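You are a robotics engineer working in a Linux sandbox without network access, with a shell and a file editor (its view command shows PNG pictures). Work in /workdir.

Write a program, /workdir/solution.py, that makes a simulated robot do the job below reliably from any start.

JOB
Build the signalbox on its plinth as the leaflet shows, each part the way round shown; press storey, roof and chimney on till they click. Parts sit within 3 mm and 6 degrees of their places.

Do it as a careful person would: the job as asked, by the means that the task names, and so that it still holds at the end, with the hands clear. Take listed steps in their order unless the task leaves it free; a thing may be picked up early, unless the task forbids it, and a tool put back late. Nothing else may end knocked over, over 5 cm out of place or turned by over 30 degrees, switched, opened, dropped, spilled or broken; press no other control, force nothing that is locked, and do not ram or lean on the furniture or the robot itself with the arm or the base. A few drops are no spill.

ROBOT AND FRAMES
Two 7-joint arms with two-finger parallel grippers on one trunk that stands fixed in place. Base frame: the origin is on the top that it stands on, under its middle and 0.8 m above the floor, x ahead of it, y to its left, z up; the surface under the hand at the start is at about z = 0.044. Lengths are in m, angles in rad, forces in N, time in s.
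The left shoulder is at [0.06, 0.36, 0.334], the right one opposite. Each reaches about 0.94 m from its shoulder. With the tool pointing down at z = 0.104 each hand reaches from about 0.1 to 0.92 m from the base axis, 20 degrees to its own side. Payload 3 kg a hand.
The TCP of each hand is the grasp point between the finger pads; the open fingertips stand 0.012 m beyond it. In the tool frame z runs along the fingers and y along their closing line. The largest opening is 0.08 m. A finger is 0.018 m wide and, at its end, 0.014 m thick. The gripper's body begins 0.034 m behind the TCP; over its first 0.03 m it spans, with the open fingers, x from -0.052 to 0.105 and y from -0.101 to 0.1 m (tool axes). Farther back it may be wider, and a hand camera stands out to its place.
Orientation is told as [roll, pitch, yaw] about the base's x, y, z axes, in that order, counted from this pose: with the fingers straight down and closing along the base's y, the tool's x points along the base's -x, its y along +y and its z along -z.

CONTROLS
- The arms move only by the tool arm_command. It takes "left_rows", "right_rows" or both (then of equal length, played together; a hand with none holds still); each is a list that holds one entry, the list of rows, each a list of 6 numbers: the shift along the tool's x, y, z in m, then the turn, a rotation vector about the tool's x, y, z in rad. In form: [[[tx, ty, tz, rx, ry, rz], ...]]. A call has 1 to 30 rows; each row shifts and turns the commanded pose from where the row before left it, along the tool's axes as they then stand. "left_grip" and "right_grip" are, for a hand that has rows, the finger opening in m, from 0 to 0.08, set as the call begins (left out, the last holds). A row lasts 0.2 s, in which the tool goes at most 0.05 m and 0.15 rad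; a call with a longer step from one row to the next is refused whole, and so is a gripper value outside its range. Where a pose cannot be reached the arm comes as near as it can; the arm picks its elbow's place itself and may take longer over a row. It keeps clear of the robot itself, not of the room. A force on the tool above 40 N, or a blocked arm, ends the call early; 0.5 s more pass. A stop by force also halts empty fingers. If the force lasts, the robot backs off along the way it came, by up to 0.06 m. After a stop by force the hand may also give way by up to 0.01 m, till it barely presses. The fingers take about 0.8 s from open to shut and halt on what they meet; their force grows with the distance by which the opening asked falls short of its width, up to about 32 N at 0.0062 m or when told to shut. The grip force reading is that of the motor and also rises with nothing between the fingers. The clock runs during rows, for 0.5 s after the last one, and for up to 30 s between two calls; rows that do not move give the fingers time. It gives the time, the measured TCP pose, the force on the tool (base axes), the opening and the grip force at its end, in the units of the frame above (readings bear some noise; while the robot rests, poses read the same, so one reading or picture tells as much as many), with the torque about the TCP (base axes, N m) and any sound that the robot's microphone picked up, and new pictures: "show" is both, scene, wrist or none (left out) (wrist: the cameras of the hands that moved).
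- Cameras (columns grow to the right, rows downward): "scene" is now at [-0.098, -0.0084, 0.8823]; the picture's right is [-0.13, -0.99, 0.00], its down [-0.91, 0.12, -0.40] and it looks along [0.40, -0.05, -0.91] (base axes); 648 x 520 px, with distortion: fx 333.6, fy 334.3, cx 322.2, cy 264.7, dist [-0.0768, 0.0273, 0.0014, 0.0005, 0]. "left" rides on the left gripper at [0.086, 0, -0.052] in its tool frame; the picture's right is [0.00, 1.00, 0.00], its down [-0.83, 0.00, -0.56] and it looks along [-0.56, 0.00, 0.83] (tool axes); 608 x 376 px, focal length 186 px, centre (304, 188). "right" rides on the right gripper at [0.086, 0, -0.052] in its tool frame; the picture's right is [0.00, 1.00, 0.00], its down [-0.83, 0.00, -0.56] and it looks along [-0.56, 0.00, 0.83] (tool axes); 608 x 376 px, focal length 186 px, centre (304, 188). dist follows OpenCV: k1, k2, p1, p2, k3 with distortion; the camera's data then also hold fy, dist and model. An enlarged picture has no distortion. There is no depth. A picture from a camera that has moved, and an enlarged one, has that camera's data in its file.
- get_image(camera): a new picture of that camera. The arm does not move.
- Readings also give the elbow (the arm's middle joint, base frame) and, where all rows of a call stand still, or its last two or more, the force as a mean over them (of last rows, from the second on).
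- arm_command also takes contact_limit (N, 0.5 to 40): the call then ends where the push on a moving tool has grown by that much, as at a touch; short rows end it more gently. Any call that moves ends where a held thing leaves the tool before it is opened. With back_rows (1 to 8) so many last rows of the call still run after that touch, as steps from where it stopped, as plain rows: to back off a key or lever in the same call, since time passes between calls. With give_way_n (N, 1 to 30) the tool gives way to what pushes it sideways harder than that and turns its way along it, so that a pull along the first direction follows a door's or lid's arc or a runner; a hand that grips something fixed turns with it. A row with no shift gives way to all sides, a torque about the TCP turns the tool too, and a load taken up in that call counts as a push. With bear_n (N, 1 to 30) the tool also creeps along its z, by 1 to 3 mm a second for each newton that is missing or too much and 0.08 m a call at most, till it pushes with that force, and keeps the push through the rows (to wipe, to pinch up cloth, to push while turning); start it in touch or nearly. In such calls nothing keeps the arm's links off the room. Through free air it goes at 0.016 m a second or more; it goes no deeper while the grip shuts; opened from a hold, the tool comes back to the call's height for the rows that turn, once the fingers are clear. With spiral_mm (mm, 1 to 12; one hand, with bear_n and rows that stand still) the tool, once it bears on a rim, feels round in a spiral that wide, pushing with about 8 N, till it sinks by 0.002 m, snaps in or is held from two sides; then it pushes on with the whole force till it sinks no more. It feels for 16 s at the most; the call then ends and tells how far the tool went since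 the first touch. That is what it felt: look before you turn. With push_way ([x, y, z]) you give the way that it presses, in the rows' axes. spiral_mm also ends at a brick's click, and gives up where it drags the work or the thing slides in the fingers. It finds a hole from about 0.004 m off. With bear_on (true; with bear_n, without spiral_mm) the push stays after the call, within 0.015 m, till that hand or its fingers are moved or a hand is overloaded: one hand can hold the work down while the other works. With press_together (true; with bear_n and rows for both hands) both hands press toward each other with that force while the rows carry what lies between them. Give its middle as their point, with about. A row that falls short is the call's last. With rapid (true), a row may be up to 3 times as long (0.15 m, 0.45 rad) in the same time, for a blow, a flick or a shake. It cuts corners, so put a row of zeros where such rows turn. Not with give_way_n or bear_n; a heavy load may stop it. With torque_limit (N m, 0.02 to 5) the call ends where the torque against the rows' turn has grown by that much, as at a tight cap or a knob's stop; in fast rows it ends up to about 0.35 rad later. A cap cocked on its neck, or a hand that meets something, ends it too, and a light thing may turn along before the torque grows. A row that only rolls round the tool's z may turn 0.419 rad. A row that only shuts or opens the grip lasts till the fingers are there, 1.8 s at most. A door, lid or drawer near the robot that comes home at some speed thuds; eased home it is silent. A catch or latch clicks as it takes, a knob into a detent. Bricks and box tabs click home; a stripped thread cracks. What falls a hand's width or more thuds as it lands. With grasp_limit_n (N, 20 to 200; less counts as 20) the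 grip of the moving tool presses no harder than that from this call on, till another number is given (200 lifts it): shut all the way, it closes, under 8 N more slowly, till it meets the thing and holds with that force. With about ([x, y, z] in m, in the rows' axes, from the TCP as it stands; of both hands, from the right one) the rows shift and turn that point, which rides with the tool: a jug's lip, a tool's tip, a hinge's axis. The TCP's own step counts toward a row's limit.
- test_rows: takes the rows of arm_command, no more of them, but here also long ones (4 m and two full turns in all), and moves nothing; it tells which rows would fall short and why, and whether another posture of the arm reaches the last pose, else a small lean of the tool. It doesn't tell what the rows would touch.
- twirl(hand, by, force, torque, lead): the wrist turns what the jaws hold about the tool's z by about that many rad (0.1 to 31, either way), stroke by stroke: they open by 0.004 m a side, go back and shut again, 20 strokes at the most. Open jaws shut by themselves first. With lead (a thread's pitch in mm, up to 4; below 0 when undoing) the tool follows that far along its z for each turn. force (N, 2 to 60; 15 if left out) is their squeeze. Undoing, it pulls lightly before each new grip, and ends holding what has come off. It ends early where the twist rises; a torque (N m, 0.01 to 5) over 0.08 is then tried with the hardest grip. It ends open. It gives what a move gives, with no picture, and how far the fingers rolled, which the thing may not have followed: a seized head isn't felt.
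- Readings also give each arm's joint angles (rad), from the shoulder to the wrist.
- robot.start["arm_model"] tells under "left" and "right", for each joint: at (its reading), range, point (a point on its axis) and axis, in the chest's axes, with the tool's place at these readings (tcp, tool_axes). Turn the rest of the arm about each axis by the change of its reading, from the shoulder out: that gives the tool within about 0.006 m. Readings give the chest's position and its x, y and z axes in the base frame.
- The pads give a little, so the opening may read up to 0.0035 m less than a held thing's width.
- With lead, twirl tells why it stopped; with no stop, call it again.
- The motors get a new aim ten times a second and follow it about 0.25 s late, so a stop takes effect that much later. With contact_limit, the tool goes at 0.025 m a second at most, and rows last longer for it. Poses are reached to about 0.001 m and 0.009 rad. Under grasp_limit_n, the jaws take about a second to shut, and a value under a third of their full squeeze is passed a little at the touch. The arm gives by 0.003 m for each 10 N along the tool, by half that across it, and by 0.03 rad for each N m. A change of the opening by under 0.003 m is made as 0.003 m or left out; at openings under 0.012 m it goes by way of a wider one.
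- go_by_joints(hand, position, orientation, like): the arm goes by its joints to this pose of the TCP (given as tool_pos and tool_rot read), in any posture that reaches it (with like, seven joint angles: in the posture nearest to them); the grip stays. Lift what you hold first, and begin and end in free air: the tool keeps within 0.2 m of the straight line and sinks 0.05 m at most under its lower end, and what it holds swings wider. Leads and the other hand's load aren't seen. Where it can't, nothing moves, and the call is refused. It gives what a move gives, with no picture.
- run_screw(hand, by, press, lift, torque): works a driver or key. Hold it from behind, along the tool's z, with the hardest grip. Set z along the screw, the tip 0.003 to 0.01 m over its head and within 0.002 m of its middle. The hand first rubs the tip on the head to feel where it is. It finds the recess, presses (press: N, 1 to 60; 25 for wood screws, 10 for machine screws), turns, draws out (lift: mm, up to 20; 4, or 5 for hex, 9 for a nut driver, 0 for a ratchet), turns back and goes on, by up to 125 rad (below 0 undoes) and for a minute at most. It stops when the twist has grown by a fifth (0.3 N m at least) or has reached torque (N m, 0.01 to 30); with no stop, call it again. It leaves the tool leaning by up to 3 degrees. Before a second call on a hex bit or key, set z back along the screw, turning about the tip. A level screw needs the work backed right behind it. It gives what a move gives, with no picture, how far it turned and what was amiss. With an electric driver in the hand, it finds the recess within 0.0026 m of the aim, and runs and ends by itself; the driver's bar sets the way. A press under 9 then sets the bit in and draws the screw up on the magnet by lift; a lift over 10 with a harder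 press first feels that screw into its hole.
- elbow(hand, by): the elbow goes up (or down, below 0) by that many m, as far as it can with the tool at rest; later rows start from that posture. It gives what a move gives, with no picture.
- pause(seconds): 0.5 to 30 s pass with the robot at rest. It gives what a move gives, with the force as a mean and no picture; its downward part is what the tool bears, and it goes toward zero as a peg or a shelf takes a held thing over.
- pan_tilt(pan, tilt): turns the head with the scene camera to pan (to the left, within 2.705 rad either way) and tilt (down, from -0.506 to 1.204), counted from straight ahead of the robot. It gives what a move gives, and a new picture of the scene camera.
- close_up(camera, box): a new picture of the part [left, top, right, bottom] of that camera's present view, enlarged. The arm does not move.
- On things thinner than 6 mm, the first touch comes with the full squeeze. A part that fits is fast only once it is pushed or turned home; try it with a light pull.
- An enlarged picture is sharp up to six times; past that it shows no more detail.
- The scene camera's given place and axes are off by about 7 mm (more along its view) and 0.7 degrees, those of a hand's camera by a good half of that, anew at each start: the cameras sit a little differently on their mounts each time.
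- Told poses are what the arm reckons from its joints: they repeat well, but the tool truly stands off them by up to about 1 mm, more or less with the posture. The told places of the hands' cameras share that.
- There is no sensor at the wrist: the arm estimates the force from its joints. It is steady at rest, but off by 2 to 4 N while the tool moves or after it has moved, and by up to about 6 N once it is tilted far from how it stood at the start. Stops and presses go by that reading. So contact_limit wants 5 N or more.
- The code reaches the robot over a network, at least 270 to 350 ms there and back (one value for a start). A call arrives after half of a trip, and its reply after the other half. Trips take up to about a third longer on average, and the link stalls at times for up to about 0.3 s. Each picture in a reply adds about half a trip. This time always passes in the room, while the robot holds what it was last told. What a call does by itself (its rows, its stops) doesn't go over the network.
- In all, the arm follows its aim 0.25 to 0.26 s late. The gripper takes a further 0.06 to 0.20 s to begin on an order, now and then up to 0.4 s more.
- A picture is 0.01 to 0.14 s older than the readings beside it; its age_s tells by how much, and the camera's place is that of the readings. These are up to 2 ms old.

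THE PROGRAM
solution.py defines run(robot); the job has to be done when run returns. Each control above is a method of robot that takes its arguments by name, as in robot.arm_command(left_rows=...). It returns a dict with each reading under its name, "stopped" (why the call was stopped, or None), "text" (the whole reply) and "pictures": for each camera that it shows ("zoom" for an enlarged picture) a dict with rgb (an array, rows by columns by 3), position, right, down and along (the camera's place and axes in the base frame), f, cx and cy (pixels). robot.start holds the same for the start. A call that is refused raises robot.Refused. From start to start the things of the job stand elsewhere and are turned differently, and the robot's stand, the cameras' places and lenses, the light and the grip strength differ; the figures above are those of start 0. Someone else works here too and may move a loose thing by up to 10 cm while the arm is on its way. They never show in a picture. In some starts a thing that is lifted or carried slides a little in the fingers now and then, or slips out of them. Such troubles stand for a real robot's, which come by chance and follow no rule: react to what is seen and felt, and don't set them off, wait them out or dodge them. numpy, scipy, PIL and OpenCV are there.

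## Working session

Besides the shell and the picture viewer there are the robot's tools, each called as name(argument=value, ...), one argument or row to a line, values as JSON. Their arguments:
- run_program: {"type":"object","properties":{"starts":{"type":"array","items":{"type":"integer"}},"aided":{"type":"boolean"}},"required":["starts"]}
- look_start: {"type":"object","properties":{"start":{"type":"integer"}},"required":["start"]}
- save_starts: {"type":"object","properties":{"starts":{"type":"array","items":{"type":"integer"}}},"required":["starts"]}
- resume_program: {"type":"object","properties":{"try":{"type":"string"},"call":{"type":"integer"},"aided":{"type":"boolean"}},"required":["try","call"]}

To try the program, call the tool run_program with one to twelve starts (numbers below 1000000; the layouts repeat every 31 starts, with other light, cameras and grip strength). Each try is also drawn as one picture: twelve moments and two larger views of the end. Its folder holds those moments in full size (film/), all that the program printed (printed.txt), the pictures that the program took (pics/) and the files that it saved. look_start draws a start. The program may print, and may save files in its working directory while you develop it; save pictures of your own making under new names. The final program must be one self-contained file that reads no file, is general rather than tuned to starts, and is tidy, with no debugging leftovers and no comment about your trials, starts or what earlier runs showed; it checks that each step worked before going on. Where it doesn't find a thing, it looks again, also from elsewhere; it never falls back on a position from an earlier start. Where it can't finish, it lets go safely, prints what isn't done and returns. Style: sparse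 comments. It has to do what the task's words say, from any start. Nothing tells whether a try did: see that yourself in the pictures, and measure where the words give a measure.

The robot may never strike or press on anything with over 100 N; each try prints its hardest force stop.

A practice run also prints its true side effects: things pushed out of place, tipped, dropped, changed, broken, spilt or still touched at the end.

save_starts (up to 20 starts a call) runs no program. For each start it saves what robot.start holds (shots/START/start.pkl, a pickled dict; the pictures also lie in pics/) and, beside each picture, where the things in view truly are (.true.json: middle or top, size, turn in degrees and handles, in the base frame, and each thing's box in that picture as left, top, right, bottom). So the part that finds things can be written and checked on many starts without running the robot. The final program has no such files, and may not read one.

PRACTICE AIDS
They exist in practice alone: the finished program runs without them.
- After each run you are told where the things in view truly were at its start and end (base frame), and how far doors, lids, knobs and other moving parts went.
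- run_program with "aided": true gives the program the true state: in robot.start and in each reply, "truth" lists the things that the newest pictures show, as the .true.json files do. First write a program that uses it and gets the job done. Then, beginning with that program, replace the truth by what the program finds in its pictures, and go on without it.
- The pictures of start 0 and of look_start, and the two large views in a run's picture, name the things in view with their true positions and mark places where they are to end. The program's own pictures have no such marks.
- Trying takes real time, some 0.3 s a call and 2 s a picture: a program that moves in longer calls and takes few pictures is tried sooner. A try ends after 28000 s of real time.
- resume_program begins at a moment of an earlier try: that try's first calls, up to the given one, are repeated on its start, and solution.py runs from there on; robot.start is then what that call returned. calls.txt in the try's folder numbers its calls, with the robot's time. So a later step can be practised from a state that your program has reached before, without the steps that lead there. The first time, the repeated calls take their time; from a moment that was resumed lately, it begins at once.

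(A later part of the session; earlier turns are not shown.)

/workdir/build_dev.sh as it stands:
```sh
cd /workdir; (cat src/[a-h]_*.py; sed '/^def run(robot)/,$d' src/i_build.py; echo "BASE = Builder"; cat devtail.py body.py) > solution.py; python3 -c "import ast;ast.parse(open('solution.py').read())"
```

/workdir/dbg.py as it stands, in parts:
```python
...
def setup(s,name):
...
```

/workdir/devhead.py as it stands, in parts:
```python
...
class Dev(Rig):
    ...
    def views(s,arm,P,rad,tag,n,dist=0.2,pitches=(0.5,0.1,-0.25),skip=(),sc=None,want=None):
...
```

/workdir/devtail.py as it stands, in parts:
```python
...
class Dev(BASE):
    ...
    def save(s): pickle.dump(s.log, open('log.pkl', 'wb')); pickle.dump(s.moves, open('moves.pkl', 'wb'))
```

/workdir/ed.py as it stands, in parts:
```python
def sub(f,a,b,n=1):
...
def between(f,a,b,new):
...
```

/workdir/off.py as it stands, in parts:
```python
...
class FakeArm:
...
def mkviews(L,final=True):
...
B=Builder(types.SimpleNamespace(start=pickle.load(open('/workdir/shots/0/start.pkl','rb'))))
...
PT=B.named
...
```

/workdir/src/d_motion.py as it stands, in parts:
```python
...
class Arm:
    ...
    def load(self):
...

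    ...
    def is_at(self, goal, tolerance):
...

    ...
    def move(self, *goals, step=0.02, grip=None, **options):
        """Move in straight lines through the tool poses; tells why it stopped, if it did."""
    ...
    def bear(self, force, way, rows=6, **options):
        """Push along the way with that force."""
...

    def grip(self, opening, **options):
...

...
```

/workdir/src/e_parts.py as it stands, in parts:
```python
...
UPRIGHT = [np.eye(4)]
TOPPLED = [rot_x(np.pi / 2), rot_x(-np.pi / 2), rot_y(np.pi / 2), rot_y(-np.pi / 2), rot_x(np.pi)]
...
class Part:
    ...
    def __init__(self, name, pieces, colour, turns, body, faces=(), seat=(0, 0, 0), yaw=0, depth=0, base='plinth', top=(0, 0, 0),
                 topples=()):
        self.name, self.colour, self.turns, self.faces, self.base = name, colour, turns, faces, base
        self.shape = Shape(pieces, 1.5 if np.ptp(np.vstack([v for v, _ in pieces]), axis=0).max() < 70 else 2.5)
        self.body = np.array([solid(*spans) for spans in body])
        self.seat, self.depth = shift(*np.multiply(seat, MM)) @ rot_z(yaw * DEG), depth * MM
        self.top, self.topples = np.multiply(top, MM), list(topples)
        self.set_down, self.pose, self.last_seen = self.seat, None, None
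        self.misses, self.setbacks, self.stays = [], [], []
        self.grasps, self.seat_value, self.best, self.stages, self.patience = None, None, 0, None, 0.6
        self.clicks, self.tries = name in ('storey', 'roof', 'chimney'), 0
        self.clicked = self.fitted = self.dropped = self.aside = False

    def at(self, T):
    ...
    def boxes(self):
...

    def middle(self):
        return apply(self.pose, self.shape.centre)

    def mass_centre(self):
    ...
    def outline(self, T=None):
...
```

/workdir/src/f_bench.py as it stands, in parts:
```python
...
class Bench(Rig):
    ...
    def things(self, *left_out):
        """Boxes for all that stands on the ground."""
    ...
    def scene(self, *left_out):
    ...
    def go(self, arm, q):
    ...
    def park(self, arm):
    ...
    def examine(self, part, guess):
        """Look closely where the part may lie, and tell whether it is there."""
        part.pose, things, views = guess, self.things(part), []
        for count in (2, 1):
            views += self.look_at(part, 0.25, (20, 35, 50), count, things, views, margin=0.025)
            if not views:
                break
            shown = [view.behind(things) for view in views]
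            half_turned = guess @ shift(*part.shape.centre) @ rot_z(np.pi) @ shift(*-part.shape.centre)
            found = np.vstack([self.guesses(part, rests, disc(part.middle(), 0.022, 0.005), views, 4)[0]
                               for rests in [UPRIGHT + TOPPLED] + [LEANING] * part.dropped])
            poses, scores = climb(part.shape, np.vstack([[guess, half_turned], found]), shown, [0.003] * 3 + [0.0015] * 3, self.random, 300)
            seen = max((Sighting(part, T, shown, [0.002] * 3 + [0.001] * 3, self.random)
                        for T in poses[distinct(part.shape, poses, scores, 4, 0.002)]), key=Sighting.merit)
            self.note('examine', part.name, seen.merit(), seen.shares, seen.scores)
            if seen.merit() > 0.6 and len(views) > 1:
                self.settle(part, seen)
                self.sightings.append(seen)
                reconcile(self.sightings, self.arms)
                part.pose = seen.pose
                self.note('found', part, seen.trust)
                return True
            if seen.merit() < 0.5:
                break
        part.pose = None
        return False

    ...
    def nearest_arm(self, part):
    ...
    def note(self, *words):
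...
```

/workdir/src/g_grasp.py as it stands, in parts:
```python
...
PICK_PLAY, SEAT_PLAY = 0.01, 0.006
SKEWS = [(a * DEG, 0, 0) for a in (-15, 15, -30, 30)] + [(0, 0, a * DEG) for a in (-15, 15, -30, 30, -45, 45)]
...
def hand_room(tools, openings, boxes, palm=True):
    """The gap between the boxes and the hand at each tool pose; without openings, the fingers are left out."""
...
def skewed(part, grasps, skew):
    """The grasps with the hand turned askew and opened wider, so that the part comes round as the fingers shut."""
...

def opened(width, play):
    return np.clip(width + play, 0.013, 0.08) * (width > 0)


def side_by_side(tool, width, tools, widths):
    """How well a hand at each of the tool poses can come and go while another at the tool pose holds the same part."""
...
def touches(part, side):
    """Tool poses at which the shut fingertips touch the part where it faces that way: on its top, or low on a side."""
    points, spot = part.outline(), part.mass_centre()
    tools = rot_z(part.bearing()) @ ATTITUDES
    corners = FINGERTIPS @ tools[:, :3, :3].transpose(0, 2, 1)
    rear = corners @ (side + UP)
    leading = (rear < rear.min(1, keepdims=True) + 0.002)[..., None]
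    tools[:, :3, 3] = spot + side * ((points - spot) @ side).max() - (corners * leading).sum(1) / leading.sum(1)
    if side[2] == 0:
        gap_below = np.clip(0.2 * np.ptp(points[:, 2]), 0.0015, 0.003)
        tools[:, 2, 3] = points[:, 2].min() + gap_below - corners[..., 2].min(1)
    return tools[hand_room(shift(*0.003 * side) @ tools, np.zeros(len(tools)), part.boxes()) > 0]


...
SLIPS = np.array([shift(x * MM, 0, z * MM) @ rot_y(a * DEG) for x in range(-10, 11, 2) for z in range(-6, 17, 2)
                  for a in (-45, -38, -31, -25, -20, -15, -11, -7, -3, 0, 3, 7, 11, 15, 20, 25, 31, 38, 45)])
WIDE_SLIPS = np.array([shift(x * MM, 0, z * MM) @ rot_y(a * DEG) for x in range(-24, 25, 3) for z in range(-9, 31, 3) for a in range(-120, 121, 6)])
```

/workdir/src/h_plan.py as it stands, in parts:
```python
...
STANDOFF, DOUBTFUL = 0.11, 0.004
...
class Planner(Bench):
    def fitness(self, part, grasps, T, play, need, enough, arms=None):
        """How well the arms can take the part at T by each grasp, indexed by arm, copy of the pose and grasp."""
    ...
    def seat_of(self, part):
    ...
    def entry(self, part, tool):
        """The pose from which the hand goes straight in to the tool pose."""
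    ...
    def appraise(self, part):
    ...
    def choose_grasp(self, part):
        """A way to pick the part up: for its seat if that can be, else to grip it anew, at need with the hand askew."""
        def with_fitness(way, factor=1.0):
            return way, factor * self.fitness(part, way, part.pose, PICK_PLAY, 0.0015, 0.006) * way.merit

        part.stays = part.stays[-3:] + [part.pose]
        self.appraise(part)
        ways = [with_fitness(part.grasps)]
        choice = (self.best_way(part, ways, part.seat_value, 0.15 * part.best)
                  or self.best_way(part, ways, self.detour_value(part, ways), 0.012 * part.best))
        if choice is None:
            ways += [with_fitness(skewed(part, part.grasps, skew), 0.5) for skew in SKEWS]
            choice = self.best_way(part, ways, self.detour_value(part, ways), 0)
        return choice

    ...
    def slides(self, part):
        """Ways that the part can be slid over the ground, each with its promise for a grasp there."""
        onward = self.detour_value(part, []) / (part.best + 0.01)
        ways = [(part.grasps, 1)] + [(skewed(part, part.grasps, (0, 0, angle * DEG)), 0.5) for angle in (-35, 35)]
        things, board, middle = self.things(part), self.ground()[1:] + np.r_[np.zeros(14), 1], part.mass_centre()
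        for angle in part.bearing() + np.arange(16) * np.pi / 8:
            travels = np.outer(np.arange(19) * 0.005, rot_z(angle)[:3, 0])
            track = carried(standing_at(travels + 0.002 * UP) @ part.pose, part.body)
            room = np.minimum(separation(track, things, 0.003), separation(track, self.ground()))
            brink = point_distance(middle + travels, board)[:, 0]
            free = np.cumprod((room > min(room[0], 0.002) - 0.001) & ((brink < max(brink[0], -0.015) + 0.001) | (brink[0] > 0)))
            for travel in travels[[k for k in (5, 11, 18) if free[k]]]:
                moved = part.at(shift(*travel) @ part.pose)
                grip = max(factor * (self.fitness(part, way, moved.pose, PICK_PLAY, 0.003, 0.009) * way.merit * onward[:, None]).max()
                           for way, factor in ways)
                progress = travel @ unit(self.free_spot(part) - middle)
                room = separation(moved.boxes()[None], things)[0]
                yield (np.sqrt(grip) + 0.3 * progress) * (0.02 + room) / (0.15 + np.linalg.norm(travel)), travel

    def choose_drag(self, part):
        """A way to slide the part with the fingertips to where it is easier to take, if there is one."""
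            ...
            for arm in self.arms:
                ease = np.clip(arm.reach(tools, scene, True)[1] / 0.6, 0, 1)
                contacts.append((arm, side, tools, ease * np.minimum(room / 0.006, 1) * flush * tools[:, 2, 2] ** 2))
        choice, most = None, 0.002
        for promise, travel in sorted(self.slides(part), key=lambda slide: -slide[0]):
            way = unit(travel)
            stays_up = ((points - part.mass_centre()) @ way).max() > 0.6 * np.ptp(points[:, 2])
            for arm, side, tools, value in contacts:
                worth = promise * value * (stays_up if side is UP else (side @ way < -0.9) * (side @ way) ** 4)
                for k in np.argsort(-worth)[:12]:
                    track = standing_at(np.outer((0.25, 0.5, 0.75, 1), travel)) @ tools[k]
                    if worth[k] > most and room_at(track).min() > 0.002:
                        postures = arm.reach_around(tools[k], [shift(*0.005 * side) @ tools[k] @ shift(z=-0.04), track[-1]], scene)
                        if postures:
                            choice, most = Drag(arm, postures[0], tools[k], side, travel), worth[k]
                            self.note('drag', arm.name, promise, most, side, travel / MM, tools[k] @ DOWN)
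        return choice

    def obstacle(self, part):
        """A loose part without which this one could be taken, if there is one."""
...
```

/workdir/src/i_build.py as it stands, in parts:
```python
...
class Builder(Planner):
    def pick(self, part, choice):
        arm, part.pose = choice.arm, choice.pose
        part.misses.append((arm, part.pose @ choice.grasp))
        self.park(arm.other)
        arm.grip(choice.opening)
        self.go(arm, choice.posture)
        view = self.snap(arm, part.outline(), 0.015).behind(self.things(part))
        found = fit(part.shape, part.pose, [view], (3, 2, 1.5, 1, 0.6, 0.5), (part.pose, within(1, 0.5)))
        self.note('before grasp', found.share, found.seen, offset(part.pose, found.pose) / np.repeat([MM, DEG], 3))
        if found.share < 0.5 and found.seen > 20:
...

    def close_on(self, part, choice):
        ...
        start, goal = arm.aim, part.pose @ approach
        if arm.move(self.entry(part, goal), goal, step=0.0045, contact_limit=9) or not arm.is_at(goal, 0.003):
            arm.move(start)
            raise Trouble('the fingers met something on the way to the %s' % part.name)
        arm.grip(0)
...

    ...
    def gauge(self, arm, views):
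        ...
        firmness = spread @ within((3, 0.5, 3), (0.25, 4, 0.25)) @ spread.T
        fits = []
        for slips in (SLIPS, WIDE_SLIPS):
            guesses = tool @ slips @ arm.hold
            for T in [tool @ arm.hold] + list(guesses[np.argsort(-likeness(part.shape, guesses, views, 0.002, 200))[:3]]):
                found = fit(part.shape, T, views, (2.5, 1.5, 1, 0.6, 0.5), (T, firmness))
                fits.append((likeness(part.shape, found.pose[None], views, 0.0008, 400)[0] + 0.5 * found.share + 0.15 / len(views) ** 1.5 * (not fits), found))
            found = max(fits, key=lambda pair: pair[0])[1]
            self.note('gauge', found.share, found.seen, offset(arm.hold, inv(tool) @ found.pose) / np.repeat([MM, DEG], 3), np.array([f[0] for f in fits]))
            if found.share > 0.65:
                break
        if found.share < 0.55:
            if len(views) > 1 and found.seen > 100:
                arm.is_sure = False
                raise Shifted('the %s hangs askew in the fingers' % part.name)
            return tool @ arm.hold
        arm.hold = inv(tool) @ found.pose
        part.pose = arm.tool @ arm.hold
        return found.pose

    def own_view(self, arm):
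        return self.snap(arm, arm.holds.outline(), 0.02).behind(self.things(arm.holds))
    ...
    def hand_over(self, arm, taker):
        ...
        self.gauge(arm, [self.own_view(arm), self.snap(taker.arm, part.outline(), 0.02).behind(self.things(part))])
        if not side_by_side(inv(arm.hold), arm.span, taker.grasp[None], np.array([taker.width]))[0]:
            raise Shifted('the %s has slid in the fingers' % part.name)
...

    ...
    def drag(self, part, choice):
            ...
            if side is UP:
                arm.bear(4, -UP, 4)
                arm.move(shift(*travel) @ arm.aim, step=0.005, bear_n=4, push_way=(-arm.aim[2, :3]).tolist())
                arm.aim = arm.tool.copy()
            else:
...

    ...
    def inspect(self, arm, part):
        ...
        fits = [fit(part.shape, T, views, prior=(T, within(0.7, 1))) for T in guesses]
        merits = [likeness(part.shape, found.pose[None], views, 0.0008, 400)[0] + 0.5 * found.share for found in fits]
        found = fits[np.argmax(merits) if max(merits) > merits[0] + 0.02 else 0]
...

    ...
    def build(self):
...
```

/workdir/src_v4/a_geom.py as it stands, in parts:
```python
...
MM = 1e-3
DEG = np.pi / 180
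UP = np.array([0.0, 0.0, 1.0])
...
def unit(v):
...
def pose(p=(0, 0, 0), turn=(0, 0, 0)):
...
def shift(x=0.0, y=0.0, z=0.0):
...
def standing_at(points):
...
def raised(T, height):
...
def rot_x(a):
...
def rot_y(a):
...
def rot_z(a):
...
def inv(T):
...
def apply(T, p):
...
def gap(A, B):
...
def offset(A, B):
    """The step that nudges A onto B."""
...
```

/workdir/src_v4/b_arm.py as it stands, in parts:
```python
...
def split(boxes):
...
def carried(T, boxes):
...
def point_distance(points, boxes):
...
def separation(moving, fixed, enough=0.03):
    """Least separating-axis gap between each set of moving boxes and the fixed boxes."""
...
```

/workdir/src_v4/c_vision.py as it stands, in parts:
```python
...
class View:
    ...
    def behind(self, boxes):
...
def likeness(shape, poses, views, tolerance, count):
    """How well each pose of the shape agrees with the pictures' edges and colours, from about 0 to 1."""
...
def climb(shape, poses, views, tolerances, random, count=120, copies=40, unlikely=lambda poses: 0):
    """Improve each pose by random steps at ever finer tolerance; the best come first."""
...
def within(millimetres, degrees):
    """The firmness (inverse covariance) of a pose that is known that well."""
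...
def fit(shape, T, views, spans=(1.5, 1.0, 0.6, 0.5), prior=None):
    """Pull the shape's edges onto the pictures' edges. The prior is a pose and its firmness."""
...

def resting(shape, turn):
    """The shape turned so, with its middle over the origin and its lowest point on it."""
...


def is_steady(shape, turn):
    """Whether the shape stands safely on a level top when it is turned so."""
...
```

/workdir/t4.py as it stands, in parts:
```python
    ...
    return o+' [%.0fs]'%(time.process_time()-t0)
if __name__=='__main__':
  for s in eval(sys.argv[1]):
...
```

View /workdir/v/a.png

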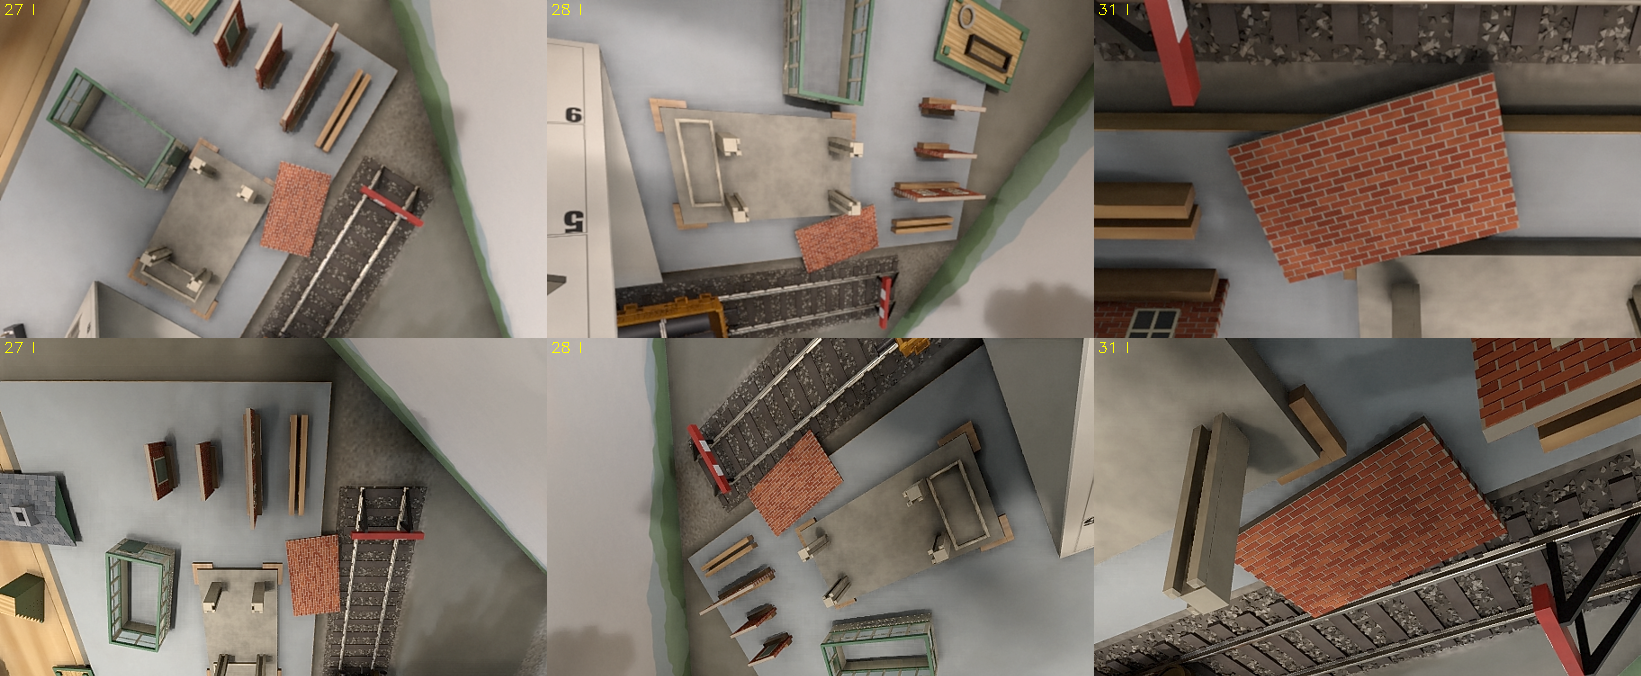

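```bash
cd /workdir && grep -v -E 'steady|  at|lower|survey|calibrate|review' runs/024_start149/notes.txt | cut -c1-200 | awk '/===== floor/,/===== heater/' | head -50; grep -n -B8 'has slid' runs/024_start149/notes.txt | cut -c1-180 | head -24; cat runs/024_*/notes.txt | grep review | awk '{print $NF}' | sort -n | head -5 | tr '\n' ' '
```

```text
[295 652s p88] ===== floor
[301 669s p90] examine floor 0.79 [0.88 0.89] [0.36 0.34]
[301 669s p90] found floor [289.8 337.6  12.1] [   4.1  -13.6 -106.8] off truth [ 1.7 -0.2 -0.2] [0.95 0.95]
[301 669s p90] grasp right 0.65 way 0 merit 0.81 onward 0.95 seat [-15.8   0.   13.6] [  0. -15. 180.]
[307 685s p91] before grasp 0.89 670 [-1.88 -0.38 -0.15 -0.02  0.    0.13]
[309 691s p91] gripped 63.1 64.0 [2.6 2.1 0.9]
[313 697s p91] TROUBLE test drop floor [0.41 0.12 0.13]
[321 714s p94] search floor [[0.33 0.13 0.02]
 [0.22 0.09 0.13]
 [0.24 0.1  0.13]] [0.36 0.16 0.11] [328.9 128.4  33.3] [167.9   1.4  47. ]
[325 725s p96] examine floor 0.71 [0.87 0.93] [0.28 0.24]
[325 725s p96] found floor [328.6 129.1  33.1] [168.1  -0.2  45.7] off truth [1.9 0.8 0.4] [0.69 0.62]
[326 725s p97] grasp right 0.02 way 1 merit 0.52 onward 0.35 meeting [-34.3   0.   -0.3] [180.  -6.   0.]
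[326 725s p97] grasp right 0.02 way 2 merit 0.52 onward 0.35 meeting [-34.3   0.   -0.3] [180.   6. 180.]
[326 725s p97] grasp left 0.02 way 1 merit 0.52 onward 0.34 meeting [-34.3   0.   -0.3] [180.  -6.   0.]
[330 746s p98] before grasp 0.87 334 [-0.16 -0.93  0.5   0.07  0.8   0.02]
[332 751s p98] gripped 54.3 64.0 [ 1.3 -0.9 -1.7]
[334 753s p98] TROUBLE the fingers did not close on the floor
[339 763s p100] examine floor 0.68 [0.95 0.86] [0.23 0.23]
[339 763s p100] found floor [325.8 131.9  31.5] [-170.5    0.1 -134.6] off truth [ 1.8  0.9 -0.3] [0.57 0.92]
[344 775s p103] examine storey 0.7 [0.88 0.83] [0.28 0.25]
[344 775s p103] found storey [209.9  80.   14.3] [   0.6   14.5 -177.7] off truth [ 1.8 -0.   0.4] [0.95 0.95]
[344 775s p103] grasp right 0.02 way 0 merit 0.39 onward 0.32 stage [17.5  0.  -4. ] [180.   0.   0.]
[351 797s p104] before grasp 0.93 307 [-1.61 -0.62  0.42  0.1  -0.04 -0.03]
[353 802s p104] gripped 62.7 64.0 [2.5 2.7 0.2]
[355 805s p104] deliver stage 0.13 [-120.  -160.     7.9] [180.    0.  -45.1]
[358 809s p105] gauge 0.92 286 [-0.18  0.05  0.5   0.14 -0.23 -0.21] [0.79 0.64 0.64 0.64]
[369 830s p107] examine floor 0.67 [0.76 0.93] [0.23 0.26]
[369 830s p107] found floor [268.2 200.6  33. ] [170.7   0.5  44.9] off truth [ 0.2 -0.4  1.1] [0.54 0.68]
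[370 830s p108] grasp right 0.12 way 0 merit 0.39 onward 0.32 meeting [-17.5   0.   -4. ] [180.   0.   0.]
[370 830s p108] grasp right 0.12 way 0 merit 0.39 onward 0.32 meeting [-17.5   0.   -4. ] [180.   0. 180.]
[378 856s p109] before grasp 0.94 306 [-0.47  0.48 -1.08  0.42 -0.39  0.05]
[380 861s p109] gripped 62.7 64.0 [2.1 1.5 1.3]
[382 864s p109] deliver meeting 0.14 [  86.7 -153.   280.1] [144.8  52.4 -67.1]
[390 881s p111] gauge 0.71 985 [-1.42 -0.95  1.91 -0.16 -0.93 -0.27] [0.65 0.6  0.6  0.6 ]
[392 890s p111] gripped 63.5 64.0 [ 4.9 -2.6 -2.3]
[396 895s p112] gauge 0.77 368 [-0.54  0.46 -0.02  0.12 -0.77 -0.1 ] [0.73 0.58 0.58 0.58]
[396 895s p112] deliver seat 0.39 [ 0.  0. 55.] [0. 0. 0.]
[408 921s p114] gauge 0.79 647 [ 0.02 -1.12  0.18  0.12 -0.08  0.14] [0.7  0.64 0.65 0.65]
[411 924s p116] gauge 0.83 624 [ 0.32 -0.09  0.24  0.08  0.2  -0.02] [0.71 0.66 0.66 0.66]
[418 935s p118] misfit 0.75 965 [ 0.43 -0.28  0.35] [0.63 0.63 0.64 0.52]
[418 935s p118] ===== heater
21-[62 162s p25] gripped 3.4 4.0 [-1.  -0.5  0.6]
22-[64 165s p25] deliver seat 0.83 [-0. 26.  0.] [  0.   0. 180.]
23-[70 175s p26] steady left 0.9 777 [ 1.52  0.61  0.44  0.02 -0.03 -0.09]
24-[71 175s p27] steady right 0.83 706 [-0.53 -0.29  0.02  0.17 -0.12 -0.06]
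25-[71 175s p27] gauge 0.94 475 [ -9.62   0.75  12.6    0.18 -15.37  -0.11] [0.45 0.77 0.77 0.68]
26-[73 179s p28] steady left 0.86 790 [ 1.55  0.63  0.4   0.06 -0.05 -0.07]
27-[74 179s p29] steady right 0.87 857 [-0.7  -0.08 -0.03  0.03 -0.05 -0.04]
28-[74 179s p29] gauge 0.93 607 [ -9.43   0.74  12.57   0.26 -15.3   -0.16] [0.44 0.83 0.83 0.82]
29:[74 179s p29] TROUBLE the long blind wall has slid in the fingers
0.37 0.53 0.57 0.58 0.58 
```

```bash
cd /workdir && cat ed.py && rm -rf src_v5 && cp -r src src_v5 && python3 - <<'E'
from ed import *
sub(E,'''    def middle(self):
        return apply(self.pose, self.shape.centre)
''','''    def lookalikes(self, T):
        """The poses that half turns about its middle make of T."""
        return T @ shift(*self.shape.centre) @ np.array([rot_x(np.pi), rot_y(np.pi), rot_z(np.pi)]) @ shift(*-self.shape.centre)

    def middle(self):
        return apply(self.pose, self.shape.centre)
''')
sub(E,"self.misses, self.setbacks, self.stays = [], [], []","self.misses, self.setbacks, self.stays, self.drags = [], [], [], []")
sub(F,'''            half_turned = guess @ shift(*part.shape.centre) @ rot_z(np.pi) @ shift(*-part.shape.centre)
''','')
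sub(F,"np.vstack([[guess, half_turned], found])","np.vstack([[guess], part.lookalikes(guess), found])")
sub(G,'''    return tools[hand_room(shift(*0.003 * side) @ tools, np.zeros(len(tools)), part.boxes()) > 0]
''','''    room = hand_room(tools, np.zeros(len(tools)), part.boxes())
    tools[:, :3, 3] -= np.outer(np.maximum(room, 0), side)
    return tools[room > -0.003]
''')
sub(G,'''def opened(width, play):''','''def narrowed(grasps):
    """The grasps with the fingers opened less widely."""
    return grasps._replace(width=np.maximum(grasps.width - 0.006, 0.003))


def opened(width, play):''')
sub(H,'''        def with_fitness(way, factor=1.0):
            return way, factor * self.fitness(part, way, part.pose, PICK_PLAY, 0.0015, 0.006) * way.merit
''','''        def with_fitness(way, factor=1.0, need=0.0015):
            return way, factor * self.fitness(part, way, part.pose, PICK_PLAY, need, 0.006) * way.merit
''')
sub(H,'''            ways += [with_fitness(skewed(part, part.grasps, skew), 0.5) for skew in SKEWS]
''','''            askew = [skewed(part, part.grasps, skew) for skew in SKEWS]
            ways += [with_fitness(way, 0.5) for way in askew]
            ways += [with_fitness(way, 0.1, -0.001) for way in [narrowed(part.grasps)] + askew]
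''')
between(H,'''            travels = np.outer(np.arange(19) * 0.005, rot_z(angle)[:3, 0])''','''                grip = max(''','''            travels, lifts = np.outer(np.arange(19) * 0.005, rot_z(angle)[:3, 0]), np.outer(np.arange(12) * 0.0015, UP)
            track = standing_at((travels[:, None] + lifts).reshape(-1, 3)) @ part.pose
            clear = separation(carried(track, part.body), self.scene(part), 0.003).reshape(len(travels), -1) > -0.001
            rise = np.where(clear.any(1), clear.argmax(1), len(lifts))
            brink = point_distance(middle + travels, board)[:, 0]
            free = np.cumprod((np.diff(rise, prepend=rise[0]) <= 1) & clear.any(1) & ((brink < max(brink[0], -0.015) + 0.001) | (brink[0] > 0)))
            for k in (k for k in (3, 7, 12, 18) if free[k]):
                travel, moved = travels[k], part.at(shift(*travels[k] + lifts[rise[k]]) @ part.pose)
''')
sub(H,'''                worth = promise * value * (stays_up if side is UP else (side @ way < -0.9) * (side @ way) ** 4)
''','''                worth = promise * value * (stays_up if side is UP else (side @ way < -0.9) * (side @ way) ** 4)
                worth *= 0.3 ** sum(np.linalg.norm(former - np.r_[100 * part.middle(), side, way]) < 1 for former in part.drags)
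''')
sub(I,'''        if arm.move(self.entry(part, goal), goal, step=0.0045, contact_limit=9) or not arm.is_at(goal, 0.003):
''','''        arm.move(self.entry(part, goal), goal, step=0.0045, contact_limit=9)
        if not arm.is_at(goal, 0.003):
''')
sub(I,'''        self.park(arm.other)
        arm.grip(0)
        self.go(arm, posture)
''','''        part.drags.append(np.r_[100 * part.middle(), side, unit(travel)])
        self.park(arm.other)
        arm.grip(0)
        self.go(arm, posture)
''')
sub(I,'''                arm.bear(4, -UP, 4)
                arm.move(shift(*travel) @ arm.aim, step=0.005, bear_n=4, push_way=(-arm.aim[2, :3]).tolist())
''','''                arm.move(raised(touch, -0.005), step=0.0015, contact_limit=5)
                arm.move(arm.aim, arm.aim, shift(*travel) @ arm.aim, step=0.005, bear_n=6, push_way=(-arm.aim[2, :3]).tolist())
''')
between(I,'''        fits = []
        for slips''','''        if found.share < 0.55:''','''        fits = []

        def consider(T, bonus=0.0):
            found = fit(part.shape, T, views, (2.5, 1.5, 1, 0.6, 0.5), (T, firmness))
            fits.append((agreement(part.shape, found, views) + bonus, found))
            return max(fits, key=lambda pair: pair[0])[1]

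        consider(tool @ arm.hold, 0.15 / len(views) ** 1.5)
        for slips in (SLIPS, WIDE_SLIPS):
            guesses = tool @ slips @ arm.hold
            for T in guesses[np.argsort(-likeness(part.shape, guesses, views, 0.002, 200))[:3]]:
                found = consider(T)
            if found.share > 0.65:
                break
        if part.dropped and len(views) > 1:
            lead = max(merit for merit, _ in fits) - agreement(part.shape, found, views)
            for T in part.lookalikes(found.pose):
                found = consider(T, lead - 0.03)
        self.note('gauge', found.share, found.seen, offset(arm.hold, inv(tool) @ found.pose) / np.repeat([MM, DEG], 3), np.array([f[0] for f in fits]))
''')
sub(I,"merits = [likeness(part.shape, found.pose[None], views, 0.0008, 400)[0] + 0.5 * found.share for found in fits]","merits = [agreement(part.shape, found, views) for found in fits]")
sub(C,'''def resting(shape, turn):''','''def agreement(shape, found, views):
    return likeness(shape, found.pose[None], views, 0.8 * MM, 400)[0] + 0.5 * found.share


def resting(shape, turn):''')
E
cat > t15.py <<'E'
from off import *
B.note=lambda *w: None
for run in ['024_start149','024_start125','023_start96','023_start108']:
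    L=load(run);arms,vs=mkviews(L);seen=set()
    for i,(a,b) in enumerate(zip(vs,vs[1:])):
        h=a.l['holds']
        if not h or a.arm is b.arm or b.l['n']!=a.l['n']+1 or a.arm.name not in h: continue
        name,hold=h[a.arm.name];nxt=[x for x in L[i+2:] if a.arm.name in x['holds']]
        if name in seen and name!='floor' : continue
        seen.add(name)
        for k,(T,f) in a.l['poses'].items(): PT[k].pose=T
        B.racks=a.l['racks'];p=PT[name];views=[]
        for v,l in ((a,a.l),(b,b.l)):
            v.arm=FakeArm(name=v.arm.name,mount_error=l['mount'],white=l['white']);views.append(v.behind(B.things(p)))
        T=climb(p.shape,np.array([p.pose]*3),views,[.002]*3+[.001]*3,rng,300)[0][0]
        f=fit(p.shape,T,views,(2.5,1.5,1,.6,.5),(T,within(2,1)))
        print(run[4:],i,name,round(agreement(p.shape,f,views),2),np.round([agreement(p.shape,fit(p.shape,X,views,(2.5,1.5,1,.6,.5),(X,within(2,1))),views)-agreement(p.shape,f,views) for X in p.lookalikes(f.pose)],2))
E
python3 t15.py
```

```text
def sub(f,a,b,n=1):
    s=open(f).read()
    assert s.count(a)>=1,(f,a)
    open(f,'w').write(s.replace(a,b) if n==0 else s.replace(a,b,n))
def between(f,a,b,new):
    s=open(f).read();i=s.index(a);j=s.index(b,i) if b else len(s)
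    open(f,'w').write(s[:i]+new+s[j:])
A,Bm,C,D,E,F,G,H,I=['/workdir/src/%s.py'%n for n in 'a_geom b_arm c_vision d_motion e_parts f_bench g_grasp h_plan i_build'.split()]
start149 25 long blind wall 0.55 [-0.23  0.01  0.09]
start149 49 short blind wall 0.77 [-0.17 -0.03 -0.  ]
start149 62 window wall 0.79 [-0.13 -0.27 -0.  ]
start149 79 door wall 0.75 [-0.12 -0.2   0.  ]
start149 109 floor 0.6 [-0.22 -0.24  0.17]
start149 112 floor 0.61 [-0.15 -0.18  0.11]
start149 114 floor 0.62 [-0.16 -0.18  0.09]
start149 126 heater 0.74 [-0.35 -0.36  0.02]
start125 34 long blind wall 0.95 [-0.14 -0.06 -0.21]
start96 24 long blind wall 0.92 [-0.01 -0.23 -0.  ]
start96 33 short blind wall 0.89 [ 0.1  -0.13  0.04]
start96 42 window wall 0.83 [-0.17 -0.16 -0.11]
start96 51 door wall 0.85 [-0.04 -0.05 -0.1 ]
start96 60 floor 0.82 [-0.47 -0.49 -0.25]
start96 62 floor 0.81 [-0.44 -0.41 -0.25]
start96 69 heater 0.74 [-0.49 -0.48 -0.04]
start96 82 lever frame 0.78 [-0.65 -0.71 -0.  ]
start96 92 storey 0.7 [-0.41 -0.41 -0.04]
start96 101 roof 0.82 [-0.58 -0.45 -0.04]
start96 110 chimney 0.86 [-0.48 -0.46  0.01]
start96 119 stairs 0.74 [-0.68 -0.31 -0.5 ]
start108 24 long blind wall 0.98 [-0.01 -0.19 -0.14]
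start108 33 short blind wall 0.89 [ 0.06  0.03 -0.01]
start108 42 window wall 0.74 [-0.14 -0.29 -0.14]
start108 56 door wall 0.59 [-0.09 -0.08  0.  ]
start108 65 floor 0.78 [-0.38 -0.42 -0.18]
start108 67 floor 0.75 [-0.45 -0.52 -0.16]
start108 74 heater 0.77 [-0.5  -0.55 -0.01]
start108 83 lever frame 0.76 [-0.82 -0.82 -0.01]
start108 102 storey 0.74 [-0.46 -0.44 -0.06]
start108 111 roof 0.8 [-0.49 -0.52 -0.1 ]
start108 126 chimney 0.81 [-0.33 -0.32  0.01]
start108 142 stairs 0.75 [-0.45 -0.31 -0.52]
```

```bash
cd /workdir && python3 - <<'E'
from ed import *
sub(I,"if part.dropped and len(views) > 1:","if part.dropped and part.turns == 1 and len(views) > 1:")
sub(I,"        if not side_by_side(inv(arm.hold), arm.span, taker.grasp[None], np.array([taker.width]))[0]:",
"        if gap(part.pose, taker.pose)[1] > 0.6 or not side_by_side(inv(arm.hold), arm.span, taker.grasp[None], np.array([taker.width]))[0]:")
E
cat > t16.py <<'E'
"""offline drop + recovery policy test: t16.py seed0 seed1 [part names]"""
from dbg import *
import sys
B.note=lambda *w: None
def settle(p,T,r,n=70):
    scene=B.scene(p);com=np.average(p.body[:,:3],0,p.body[:,12:].prod(1))
    while separation(carried(T[None],p.body),scene)[0]<0: T=raised(T,.002)
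    while separation(carried(raised(T,-.001)[None],p.body),scene)[0]>0: T=raised(T,-.001)
    for k in range(n):
        s=1 if k<n*.7 else .3
        st=r.normal(size=(150,6))*s*(.0006,.0006,.001,.04,.04,.005)*(r.random((150,6))<.6);st[0]=0
        c=apply(T,com);P=np.repeat(T[None],150,0);P[:,:3,:3]=Rotation.from_rotvec(st[:,3:]).as_matrix()@T[:3,:3];P[:,:3,3]=c+st[:,:3]-P[:,:3,:3]@com
        ok=separation(carried(P,p.body),scene,.002)>=0;ok[0]=True
        cost=st[:,2]+.15*np.linalg.norm(st[:,:2],axis=1)+1e-5*np.linalg.norm(st[:,3:],axis=1)+9*~ok
        T=P[cost.argmin()]
    return T
def case(seed,names):
    r=np.random.default_rng(seed);name=names[seed%len(names)];p=setup(int(r.integers(31)),name)
    for o in B.parts[:B.parts.index(p)]: o.fitted=True
    for o in B.parts: o.tries=0;o.drags=[];o.misses=[];o.aside=False;o.setbacks=[]
    while True:
        u=r.uniform(0.1,1);xy=(1-u)*p.middle()+u*B.seat_of(p)[:3,3]+r.normal(0,.04,3)
        rests=[x for x in UPRIGHT+TOPPLED if is_steady(p.shape,x)]
        T=shift(xy[0],xy[1],0.016)@rot_z(r.uniform(0,7))@resting(p.shape,rests[r.integers(len(rests))])
        T=settle(p,T,r)
        if p.outline(T)[:,2].min()<.03: break
    p.pose=T;p.dropped=True
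    return p,r
def policy(p,r):
    out=[]
    for k in range(6):
        p.tries+=1;c=B.choose_grasp(p)
        if c is None or c.value<DOUBTFUL:
            o=B.obstacle(p)
            if o: out.append('aside:'+o.name[:6]);o.pose=shift(0,-2,0);continue
            d=(c is None or p.tries%3) and B.choose_drag(p)
            if d:
                p.drags.append(np.r_[100*p.middle(),d.side,unit(d.travel)])
                out.append(('top' if d.side is UP else 'side')+str(np.round(apply(inv(B.plinth.pose),B.plinth.pose[:3,3]+d.travel)[:2]*1e3).astype(int)));p.pose=settle(p,shift(*d.travel)@p.pose,r);continue
        if c is None: return out+['FAIL']
        return out+['ok %.4f'%c.value]
    return out+['LONG']
if __name__=='__main__':
    names=sys.argv[3:] or ['long blind wall','short blind wall','window wall','door wall']
    for seed in range(int(sys.argv[1]),int(sys.argv[2])):
        t=time.process_time();p,r=case(seed,names);k=np.round(apply(inv(B.plinth.pose),p.middle())*1e3).astype(int);tilt=round(np.arccos(np.abs(p.pose[2,:3]).max())/DEG)
        print(seed,p.name[:9],k,tilt,*policy(p,r),'%.0fs'%(time.process_time()-t),flush=True)
E
export OMP_NUM_THREADS=1 OPENBLAS_NUM_THREADS=1; (timeout 560 python3 t16.py 0 20 > o1.txt 2>&1 & timeout 560 python3 t16.py 20 40 > o2.txt 2>&1; wait); cat o1.txt o2.txt
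```

```text
0 long blin [-118   79    3] 19 ok 0.0044 7s
1 short bli [  2 -45   2] 0 ok 0.0063 9s
2 window wa [-79 -21  32] 33 ok 0.1387 6s
/workdir/t16.py:46: RuntimeWarning: invalid value encountered in arccos
  t=time.process_time();p,r=case(seed,names);k=np.round(apply(inv(B.plinth.pose),p.middle())*1e3).astype(int);tilt=round(np.arccos(np.abs(p.pose[2,:3]).max())/DEG)
Traceback (most recent call last):
  File "/workdir/t16.py", line 46, in <module>
    t=time.process_time();p,r=case(seed,names);k=np.round(apply(inv(B.plinth.pose),p.middle())*1e3).astype(int);tilt=round(np.arccos(np.abs(p.pose[2,:3]).max())/DEG)
                                                                                                                     ~~~~~^^^^^^^^^^^^^^^^^^^^^^^^^^^^^^^^^^^^^^^^^^^
ValueError: cannot convert float NaN to integer
20 long blin [-98 101  11] 23 ok 0.0756 7s
21 short bli [-100  -80   -8] 0 ok 0.0008 39s
22 window wa [-106  -43   -2] 8 ok 0.0002 22s
23 door wall [-98 -15  -2] 9 ok 0.0064 16s
24 long blin [-106   36   47] 47 ok 0.4401 3s
25 short bli [-71 -48  15] 38 ok 0.0435 4s
26 window wa [-186   54    7] 0 ok 0.0013 28s
27 door wall [-88  -3  -1] 11 ok 0.0044 14s
28 long blin [-1 25  2] 0 FAIL 21s
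29 short bli [-36 -10  21] 27 ok 0.0516 4s
30 window wa [-90 -38  -1] 13 top[ -6 -90] ok 0.0101 47s
31 door wall [-120  -32   -8] 0 aside:storey ok 0.0201 30s
32 long blin [-99  36   5] 3 ok 0.0042 10s
33 short bli [-37  -3  17] 44 ok 0.0129 7s
34 window wa [-37  87  -2] 6 ok 0.0003 15s
35 door wall [-144   13    7] 7 ok 0.1054 9s
36 long blin [-92  40   5] 27 FAIL 5s
37 short bli [-44 -59  -1] 17 top[ 34 -83] side[ 22 -56] ok 0.0060 111s
38 window wa [-120   37    4] 17 ok 0.0067 10s
39 door wall [-77 -19  17] 33 ok 0.0771 12s
```

```bash
cd /workdir && cat mkresume.py; sed -i 's/np.arccos(np.abs(p.pose\[2,:3\]).max())/np.arccos(min(1,np.abs(p.pose[2,:3]).max()))/' t16.py; sed -n '185,193p' runs/024_start125/calls.txt | cut -c1-120; grep -n 'test drop' runs/024_*/notes.txt | cut -c1-120
```

```text
# usage: mkresume.py run call 'python body using d, P (named parts)'
import sys,pickle,base64,zlib
run,n=sys.argv[1],int(sys.argv[2])
L=[l for l in pickle.load(open('runs/%s/log.pkl'%run,'rb')) if l['n']<=n];l=L[-1]
cams={x['cam']:(x['mount'],x['white']) for x in L}
st=dict(poses=l['poses'],cams=cams,racks=l['racks'],holds=l['holds'],truth=l['truth'],model=pickle.load(open('shots/0/start.pkl','rb'))['arm_model'])
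open('body.py','w').write('''def run(robot):
    import base64, zlib
    st = pickle.loads(zlib.decompress(base64.b64decode(%r)))
    robot.start.setdefault('arm_model', st['model'])
    d = Dev(robot); P = d.named; d.racks = st['racks']; d.truth = st['truth']; d.n = %d
    for n, (T, f) in st['poses'].items(): P[n].pose, P[n].fitted = T, f
    for a in d.arms: a.mount_error, a.white = st['cams'][a.name]
    d.sightings = []
    try:
%s
    except Trouble as e:
        print('GAVE UP', e)
    except Exception:
        print(traceback.format_exc()[-500:])
    finally:
        print('%%.0fs cpu %%.0f fitted' %% (d.t, time.process_time()), sum(p.fitted for p in d.parts)); d.save()
'''%(base64.b64encode(zlib.compress(pickle.dumps(st))),n,'\n'.join('        '+x for x in sys.argv[3].split('\n'))))
185 428.7 s go_by_joints
186 429.0 s close_up
187 435.6 s go_by_joints
188 435.9 s close_up
189 442.3 s go_by_joints
190 442.6 s close_up
191 444.9 s close_up
192 463.6 s arm_command
193 466.8 s go_by_joints
runs/024_start125/notes.txt:22:[85 190s p27] TROUBLE test drop long blind wall [0.48 0.12 0.12]
runs/024_start125/notes.txt:63:[180 416s p47] TROUBLE test drop short blind wall [0.41 0.13 0.18]
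runs/024_start141/notes.txt:22:[84 195s p27] TROUBLE test drop long blind wall [0.42 0.2  0.15]
runs/024_start149/notes.txt:52:[122 282s p42] TROUBLE test drop short blind wall [0.41 0.18 0.16]
runs/024_start149/notes.txt:106:[231 510s p72] TROUBLE test drop door wall [0.39 0.2  0.09]
runs/024_start149/notes.txt:138:[313 697s p91] TROUBLE test drop floor [0.41 0.12 0.13]
runs/024_start154/notes.txt:22:[83 197s p27] TROUBLE test drop long blind wall [0.48 0.16 0.19]
```

```bash
cd /workdir && cat > mkres.py <<'E'
# usage: mkres.py run:call:last_part_index[:dropped part index] ...   -> body.py resuming the build loop (state picked by time)
import sys,pickle,base64,zlib,re
S={}
for arg in sys.argv[1:]:
    run,n,last,*dropped=arg.split(':');n=int(n)
    L=[l for l in pickle.load(open('runs/%s/log.pkl'%run,'rb')) if l['n']<=n];l=L[-1]
    t=[float(x.split()[1]) for x in open('runs/%s/calls.txt'%run) if x.split()[0]==str(n)][0]
    S[t]=dict(poses=l['poses'],cams={x['cam']:(x['mount'],x['white']) for x in L},racks=l['racks'],holds=l['holds'] if l['n']==n else {},truth=l['truth'],n=n,last=int(last),dropped=list(map(int,dropped)),p=len(L))
open('body.py','w').write('''class Res(Dev):
    def survey(s): pass
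    def next_part(s):
        p = super().next_part()
        return p if p and s.parts.index(p) <= s.last and p.tries < 10 else None
def run(robot):
    import base64, zlib
    S, model = pickle.loads(zlib.decompress(base64.b64decode(%r)))
    st = S[min(S, key=lambda t: abs(t - robot.start['time_s']))]
    robot.start.setdefault('arm_model', model)
    d = Res(robot); P = d.named; d.racks = st['racks']; d.truth = st['truth']; d.n = st['n']; d.last = st['last']
    for n, (T, f) in st['poses'].items(): P[n].pose, P[n].fitted = T, f
    for k in st['dropped']: d.parts[k].dropped = True
    for p in d.parts:
        if p.pose is None: p.last_seen = d.nearest_arm(d.plinth).tool[:3, 3]
    for a in d.arms:
        a.mount_error, a.white = st['cams'][a.name]
        if a.name in st['holds']:
            a.holds, a.hold = P[st['holds'][a.name][0]], st['holds'][a.name][1]; a.held_width = a.width; a.span = a.width + .0005; d.appraise(a.holds)
    try:
        d.build()
    except Trouble as e:
        print('GAVE UP', e)
    except Exception:
        print(traceback.format_exc()[-500:])
    finally:
        print('%%.0fs cpu %%.0f fitted' %% (d.t, time.process_time()), sum(p.fitted for p in d.parts)); d.save()
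'''%base64.b64encode(zlib.compress(pickle.dumps((S,pickle.load(open('shots/0/start.pkl','rb'))['arm_model'])))))
E
cat > nn.sh <<'E'
grep -v -E 'steady|  at|lower|survey|calibrate|review|  pushed|  bore|^ \[' /workdir/runs/$1/notes.txt | cut -c1-${2:-190}
E
python3 mkres.py 024_start125:191:1:1 024_start141:98:0:0 024_start154:95:0:0 && sh build_dev.sh
```

```text
(no output)
```

resume_program(
  try="024_start125",
  call=191,
  aided=true,
)

```text
start 125: the program ran to its end; ended at 580 s after 67 calls; force stops 2, the hardest at 42 N; side effects: none; picture: runs/025_start125/film.png
truly, at the start (base frame, m): long blind wall middle [0.497, 0.21, 0.044], turned -90.0 degrees; short blind wall middle [0.407, 0.21, 0.044], turned -90.0 degrees; door wall middle [0.362, 0.21, 0.044], turned -90.0 degrees; window wall middle [0.452, 0.21, 0.044], turned -90.0 degrees; plank floor middle [0.179, 0.252, 0.018], turned 53.0 degrees; lever frame middle [0.17, -0.296, 0.02], turned -78.0 degrees; black model heater middle [0.257, -0.36, 0.036], turned -90.0 degrees; green staircase middle [0.296, -0.286, 0.046], turned -17.0 degrees; glazed storey middle [0.16, 0.036, 0.028], turned -81.0 degrees; slate roof middle [0.169, -0.118, 0.021], turned -88.0 degrees; brick chimney middle [0.313, -0.474, 0.022], turned 68.0 degrees; stick push rod middle [0.655, -0.467, 0.261], turned to 0.0 degrees (shut 0.0, open 80.0); digger stick middle [0.629, -0.462, 0.229], turned to -0.0 degrees (shut 0.0, open 28.0); servo horn middle [0.626, -0.475, 0.238], turned to -0.0 degrees (shut 0.0, open 80.0); stick servo horn middle [0.661, -0.47, 0.237], turned to -0.0 degrees (shut 0.0, open 80.0); servo push rod middle [0.612, -0.472, 0.214], turned to 0.0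 degrees (shut 0.0, open 80.0)
truly, at the end (base frame, m): long blind wall middle [0.457, 0.017, 0.073], turned 177.0 degrees; short blind wall middle [0.429, -0.022, 0.054], turned -180.0 degrees; door wall middle [0.362, 0.21, 0.044], turned -90.0 degrees; window wall middle [0.452, 0.21, 0.044], turned -90.0 degrees; plank floor middle [0.179, 0.252, 0.018], turned 53.0 degrees; lever frame middle [0.17, -0.296, 0.02], turned -78.0 degrees; black model heater middle [0.257, -0.36, 0.036], turned -90.0 degrees; green staircase middle [0.296, -0.286, 0.046], turned -17.0 degrees; glazed storey middle [0.16, 0.036, 0.028], turned -81.0 degrees; slate roof middle [0.169, -0.118, 0.021], turned -88.0 degrees; brick chimney middle [0.313, -0.473, 0.022], turned 68.0 degrees; stone plinth middle [0.429, 0.018, 0.049], turned -90.0 degrees; signalbox kit board middle [0.367, -0.12, 0.015], turned -90.0 degrees; yellow wagon fourth wheelset middle [0.594, -0.059, 0.024], turned to -0.0 degrees (shut 0.0, open 360.0); yellow wagon third wheelset middle [0.594, -0.111, 0.024], turned to -0.0 degrees (shut 0.0, open 360.0); tied bundle of pipes middle [0.577, -0.166, 0.072], turned -90.0 degrees
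truly, parts that move: stick push rod turns from 0 (shut) to 80 (open) degrees: 0 at the start, 0 to 0 on the way, 0 at the end; digger stick turns from 0 (shut) to 28 (open) degrees: -0 at the start, -0 to -0 on the way, -0 at the end; servo horn turns from 0 (shut) to 80 (open) degrees: -0 at the start, -0 to -0 on the way, -0 at the end; stick servo horn turns from 0 (shut) to 80 (open) degrees: -0 at the start, -0 to -0 on the way, -0 at the end; servo push rod turns from 0 (shut) to 80 (open) degrees: 0 at the start, 0 to 0 on the way, 0 at the end; yellow wagon fourth wheelset turns from 0 (shut) to 360 (open) degrees: -0 at the start, -0 to -0 on the way, -0 at the end; bucket link turns from 0 (shut) to 80 (open) degrees: 0 at the start, 0 to 0 on the way, 0 at the end; bucket rocker turns from 0 (shut) to 80 (open) degrees: -0 at the start, -0 to -0 on the way, -0 at the end
578s cpu 32 fitted 2
```

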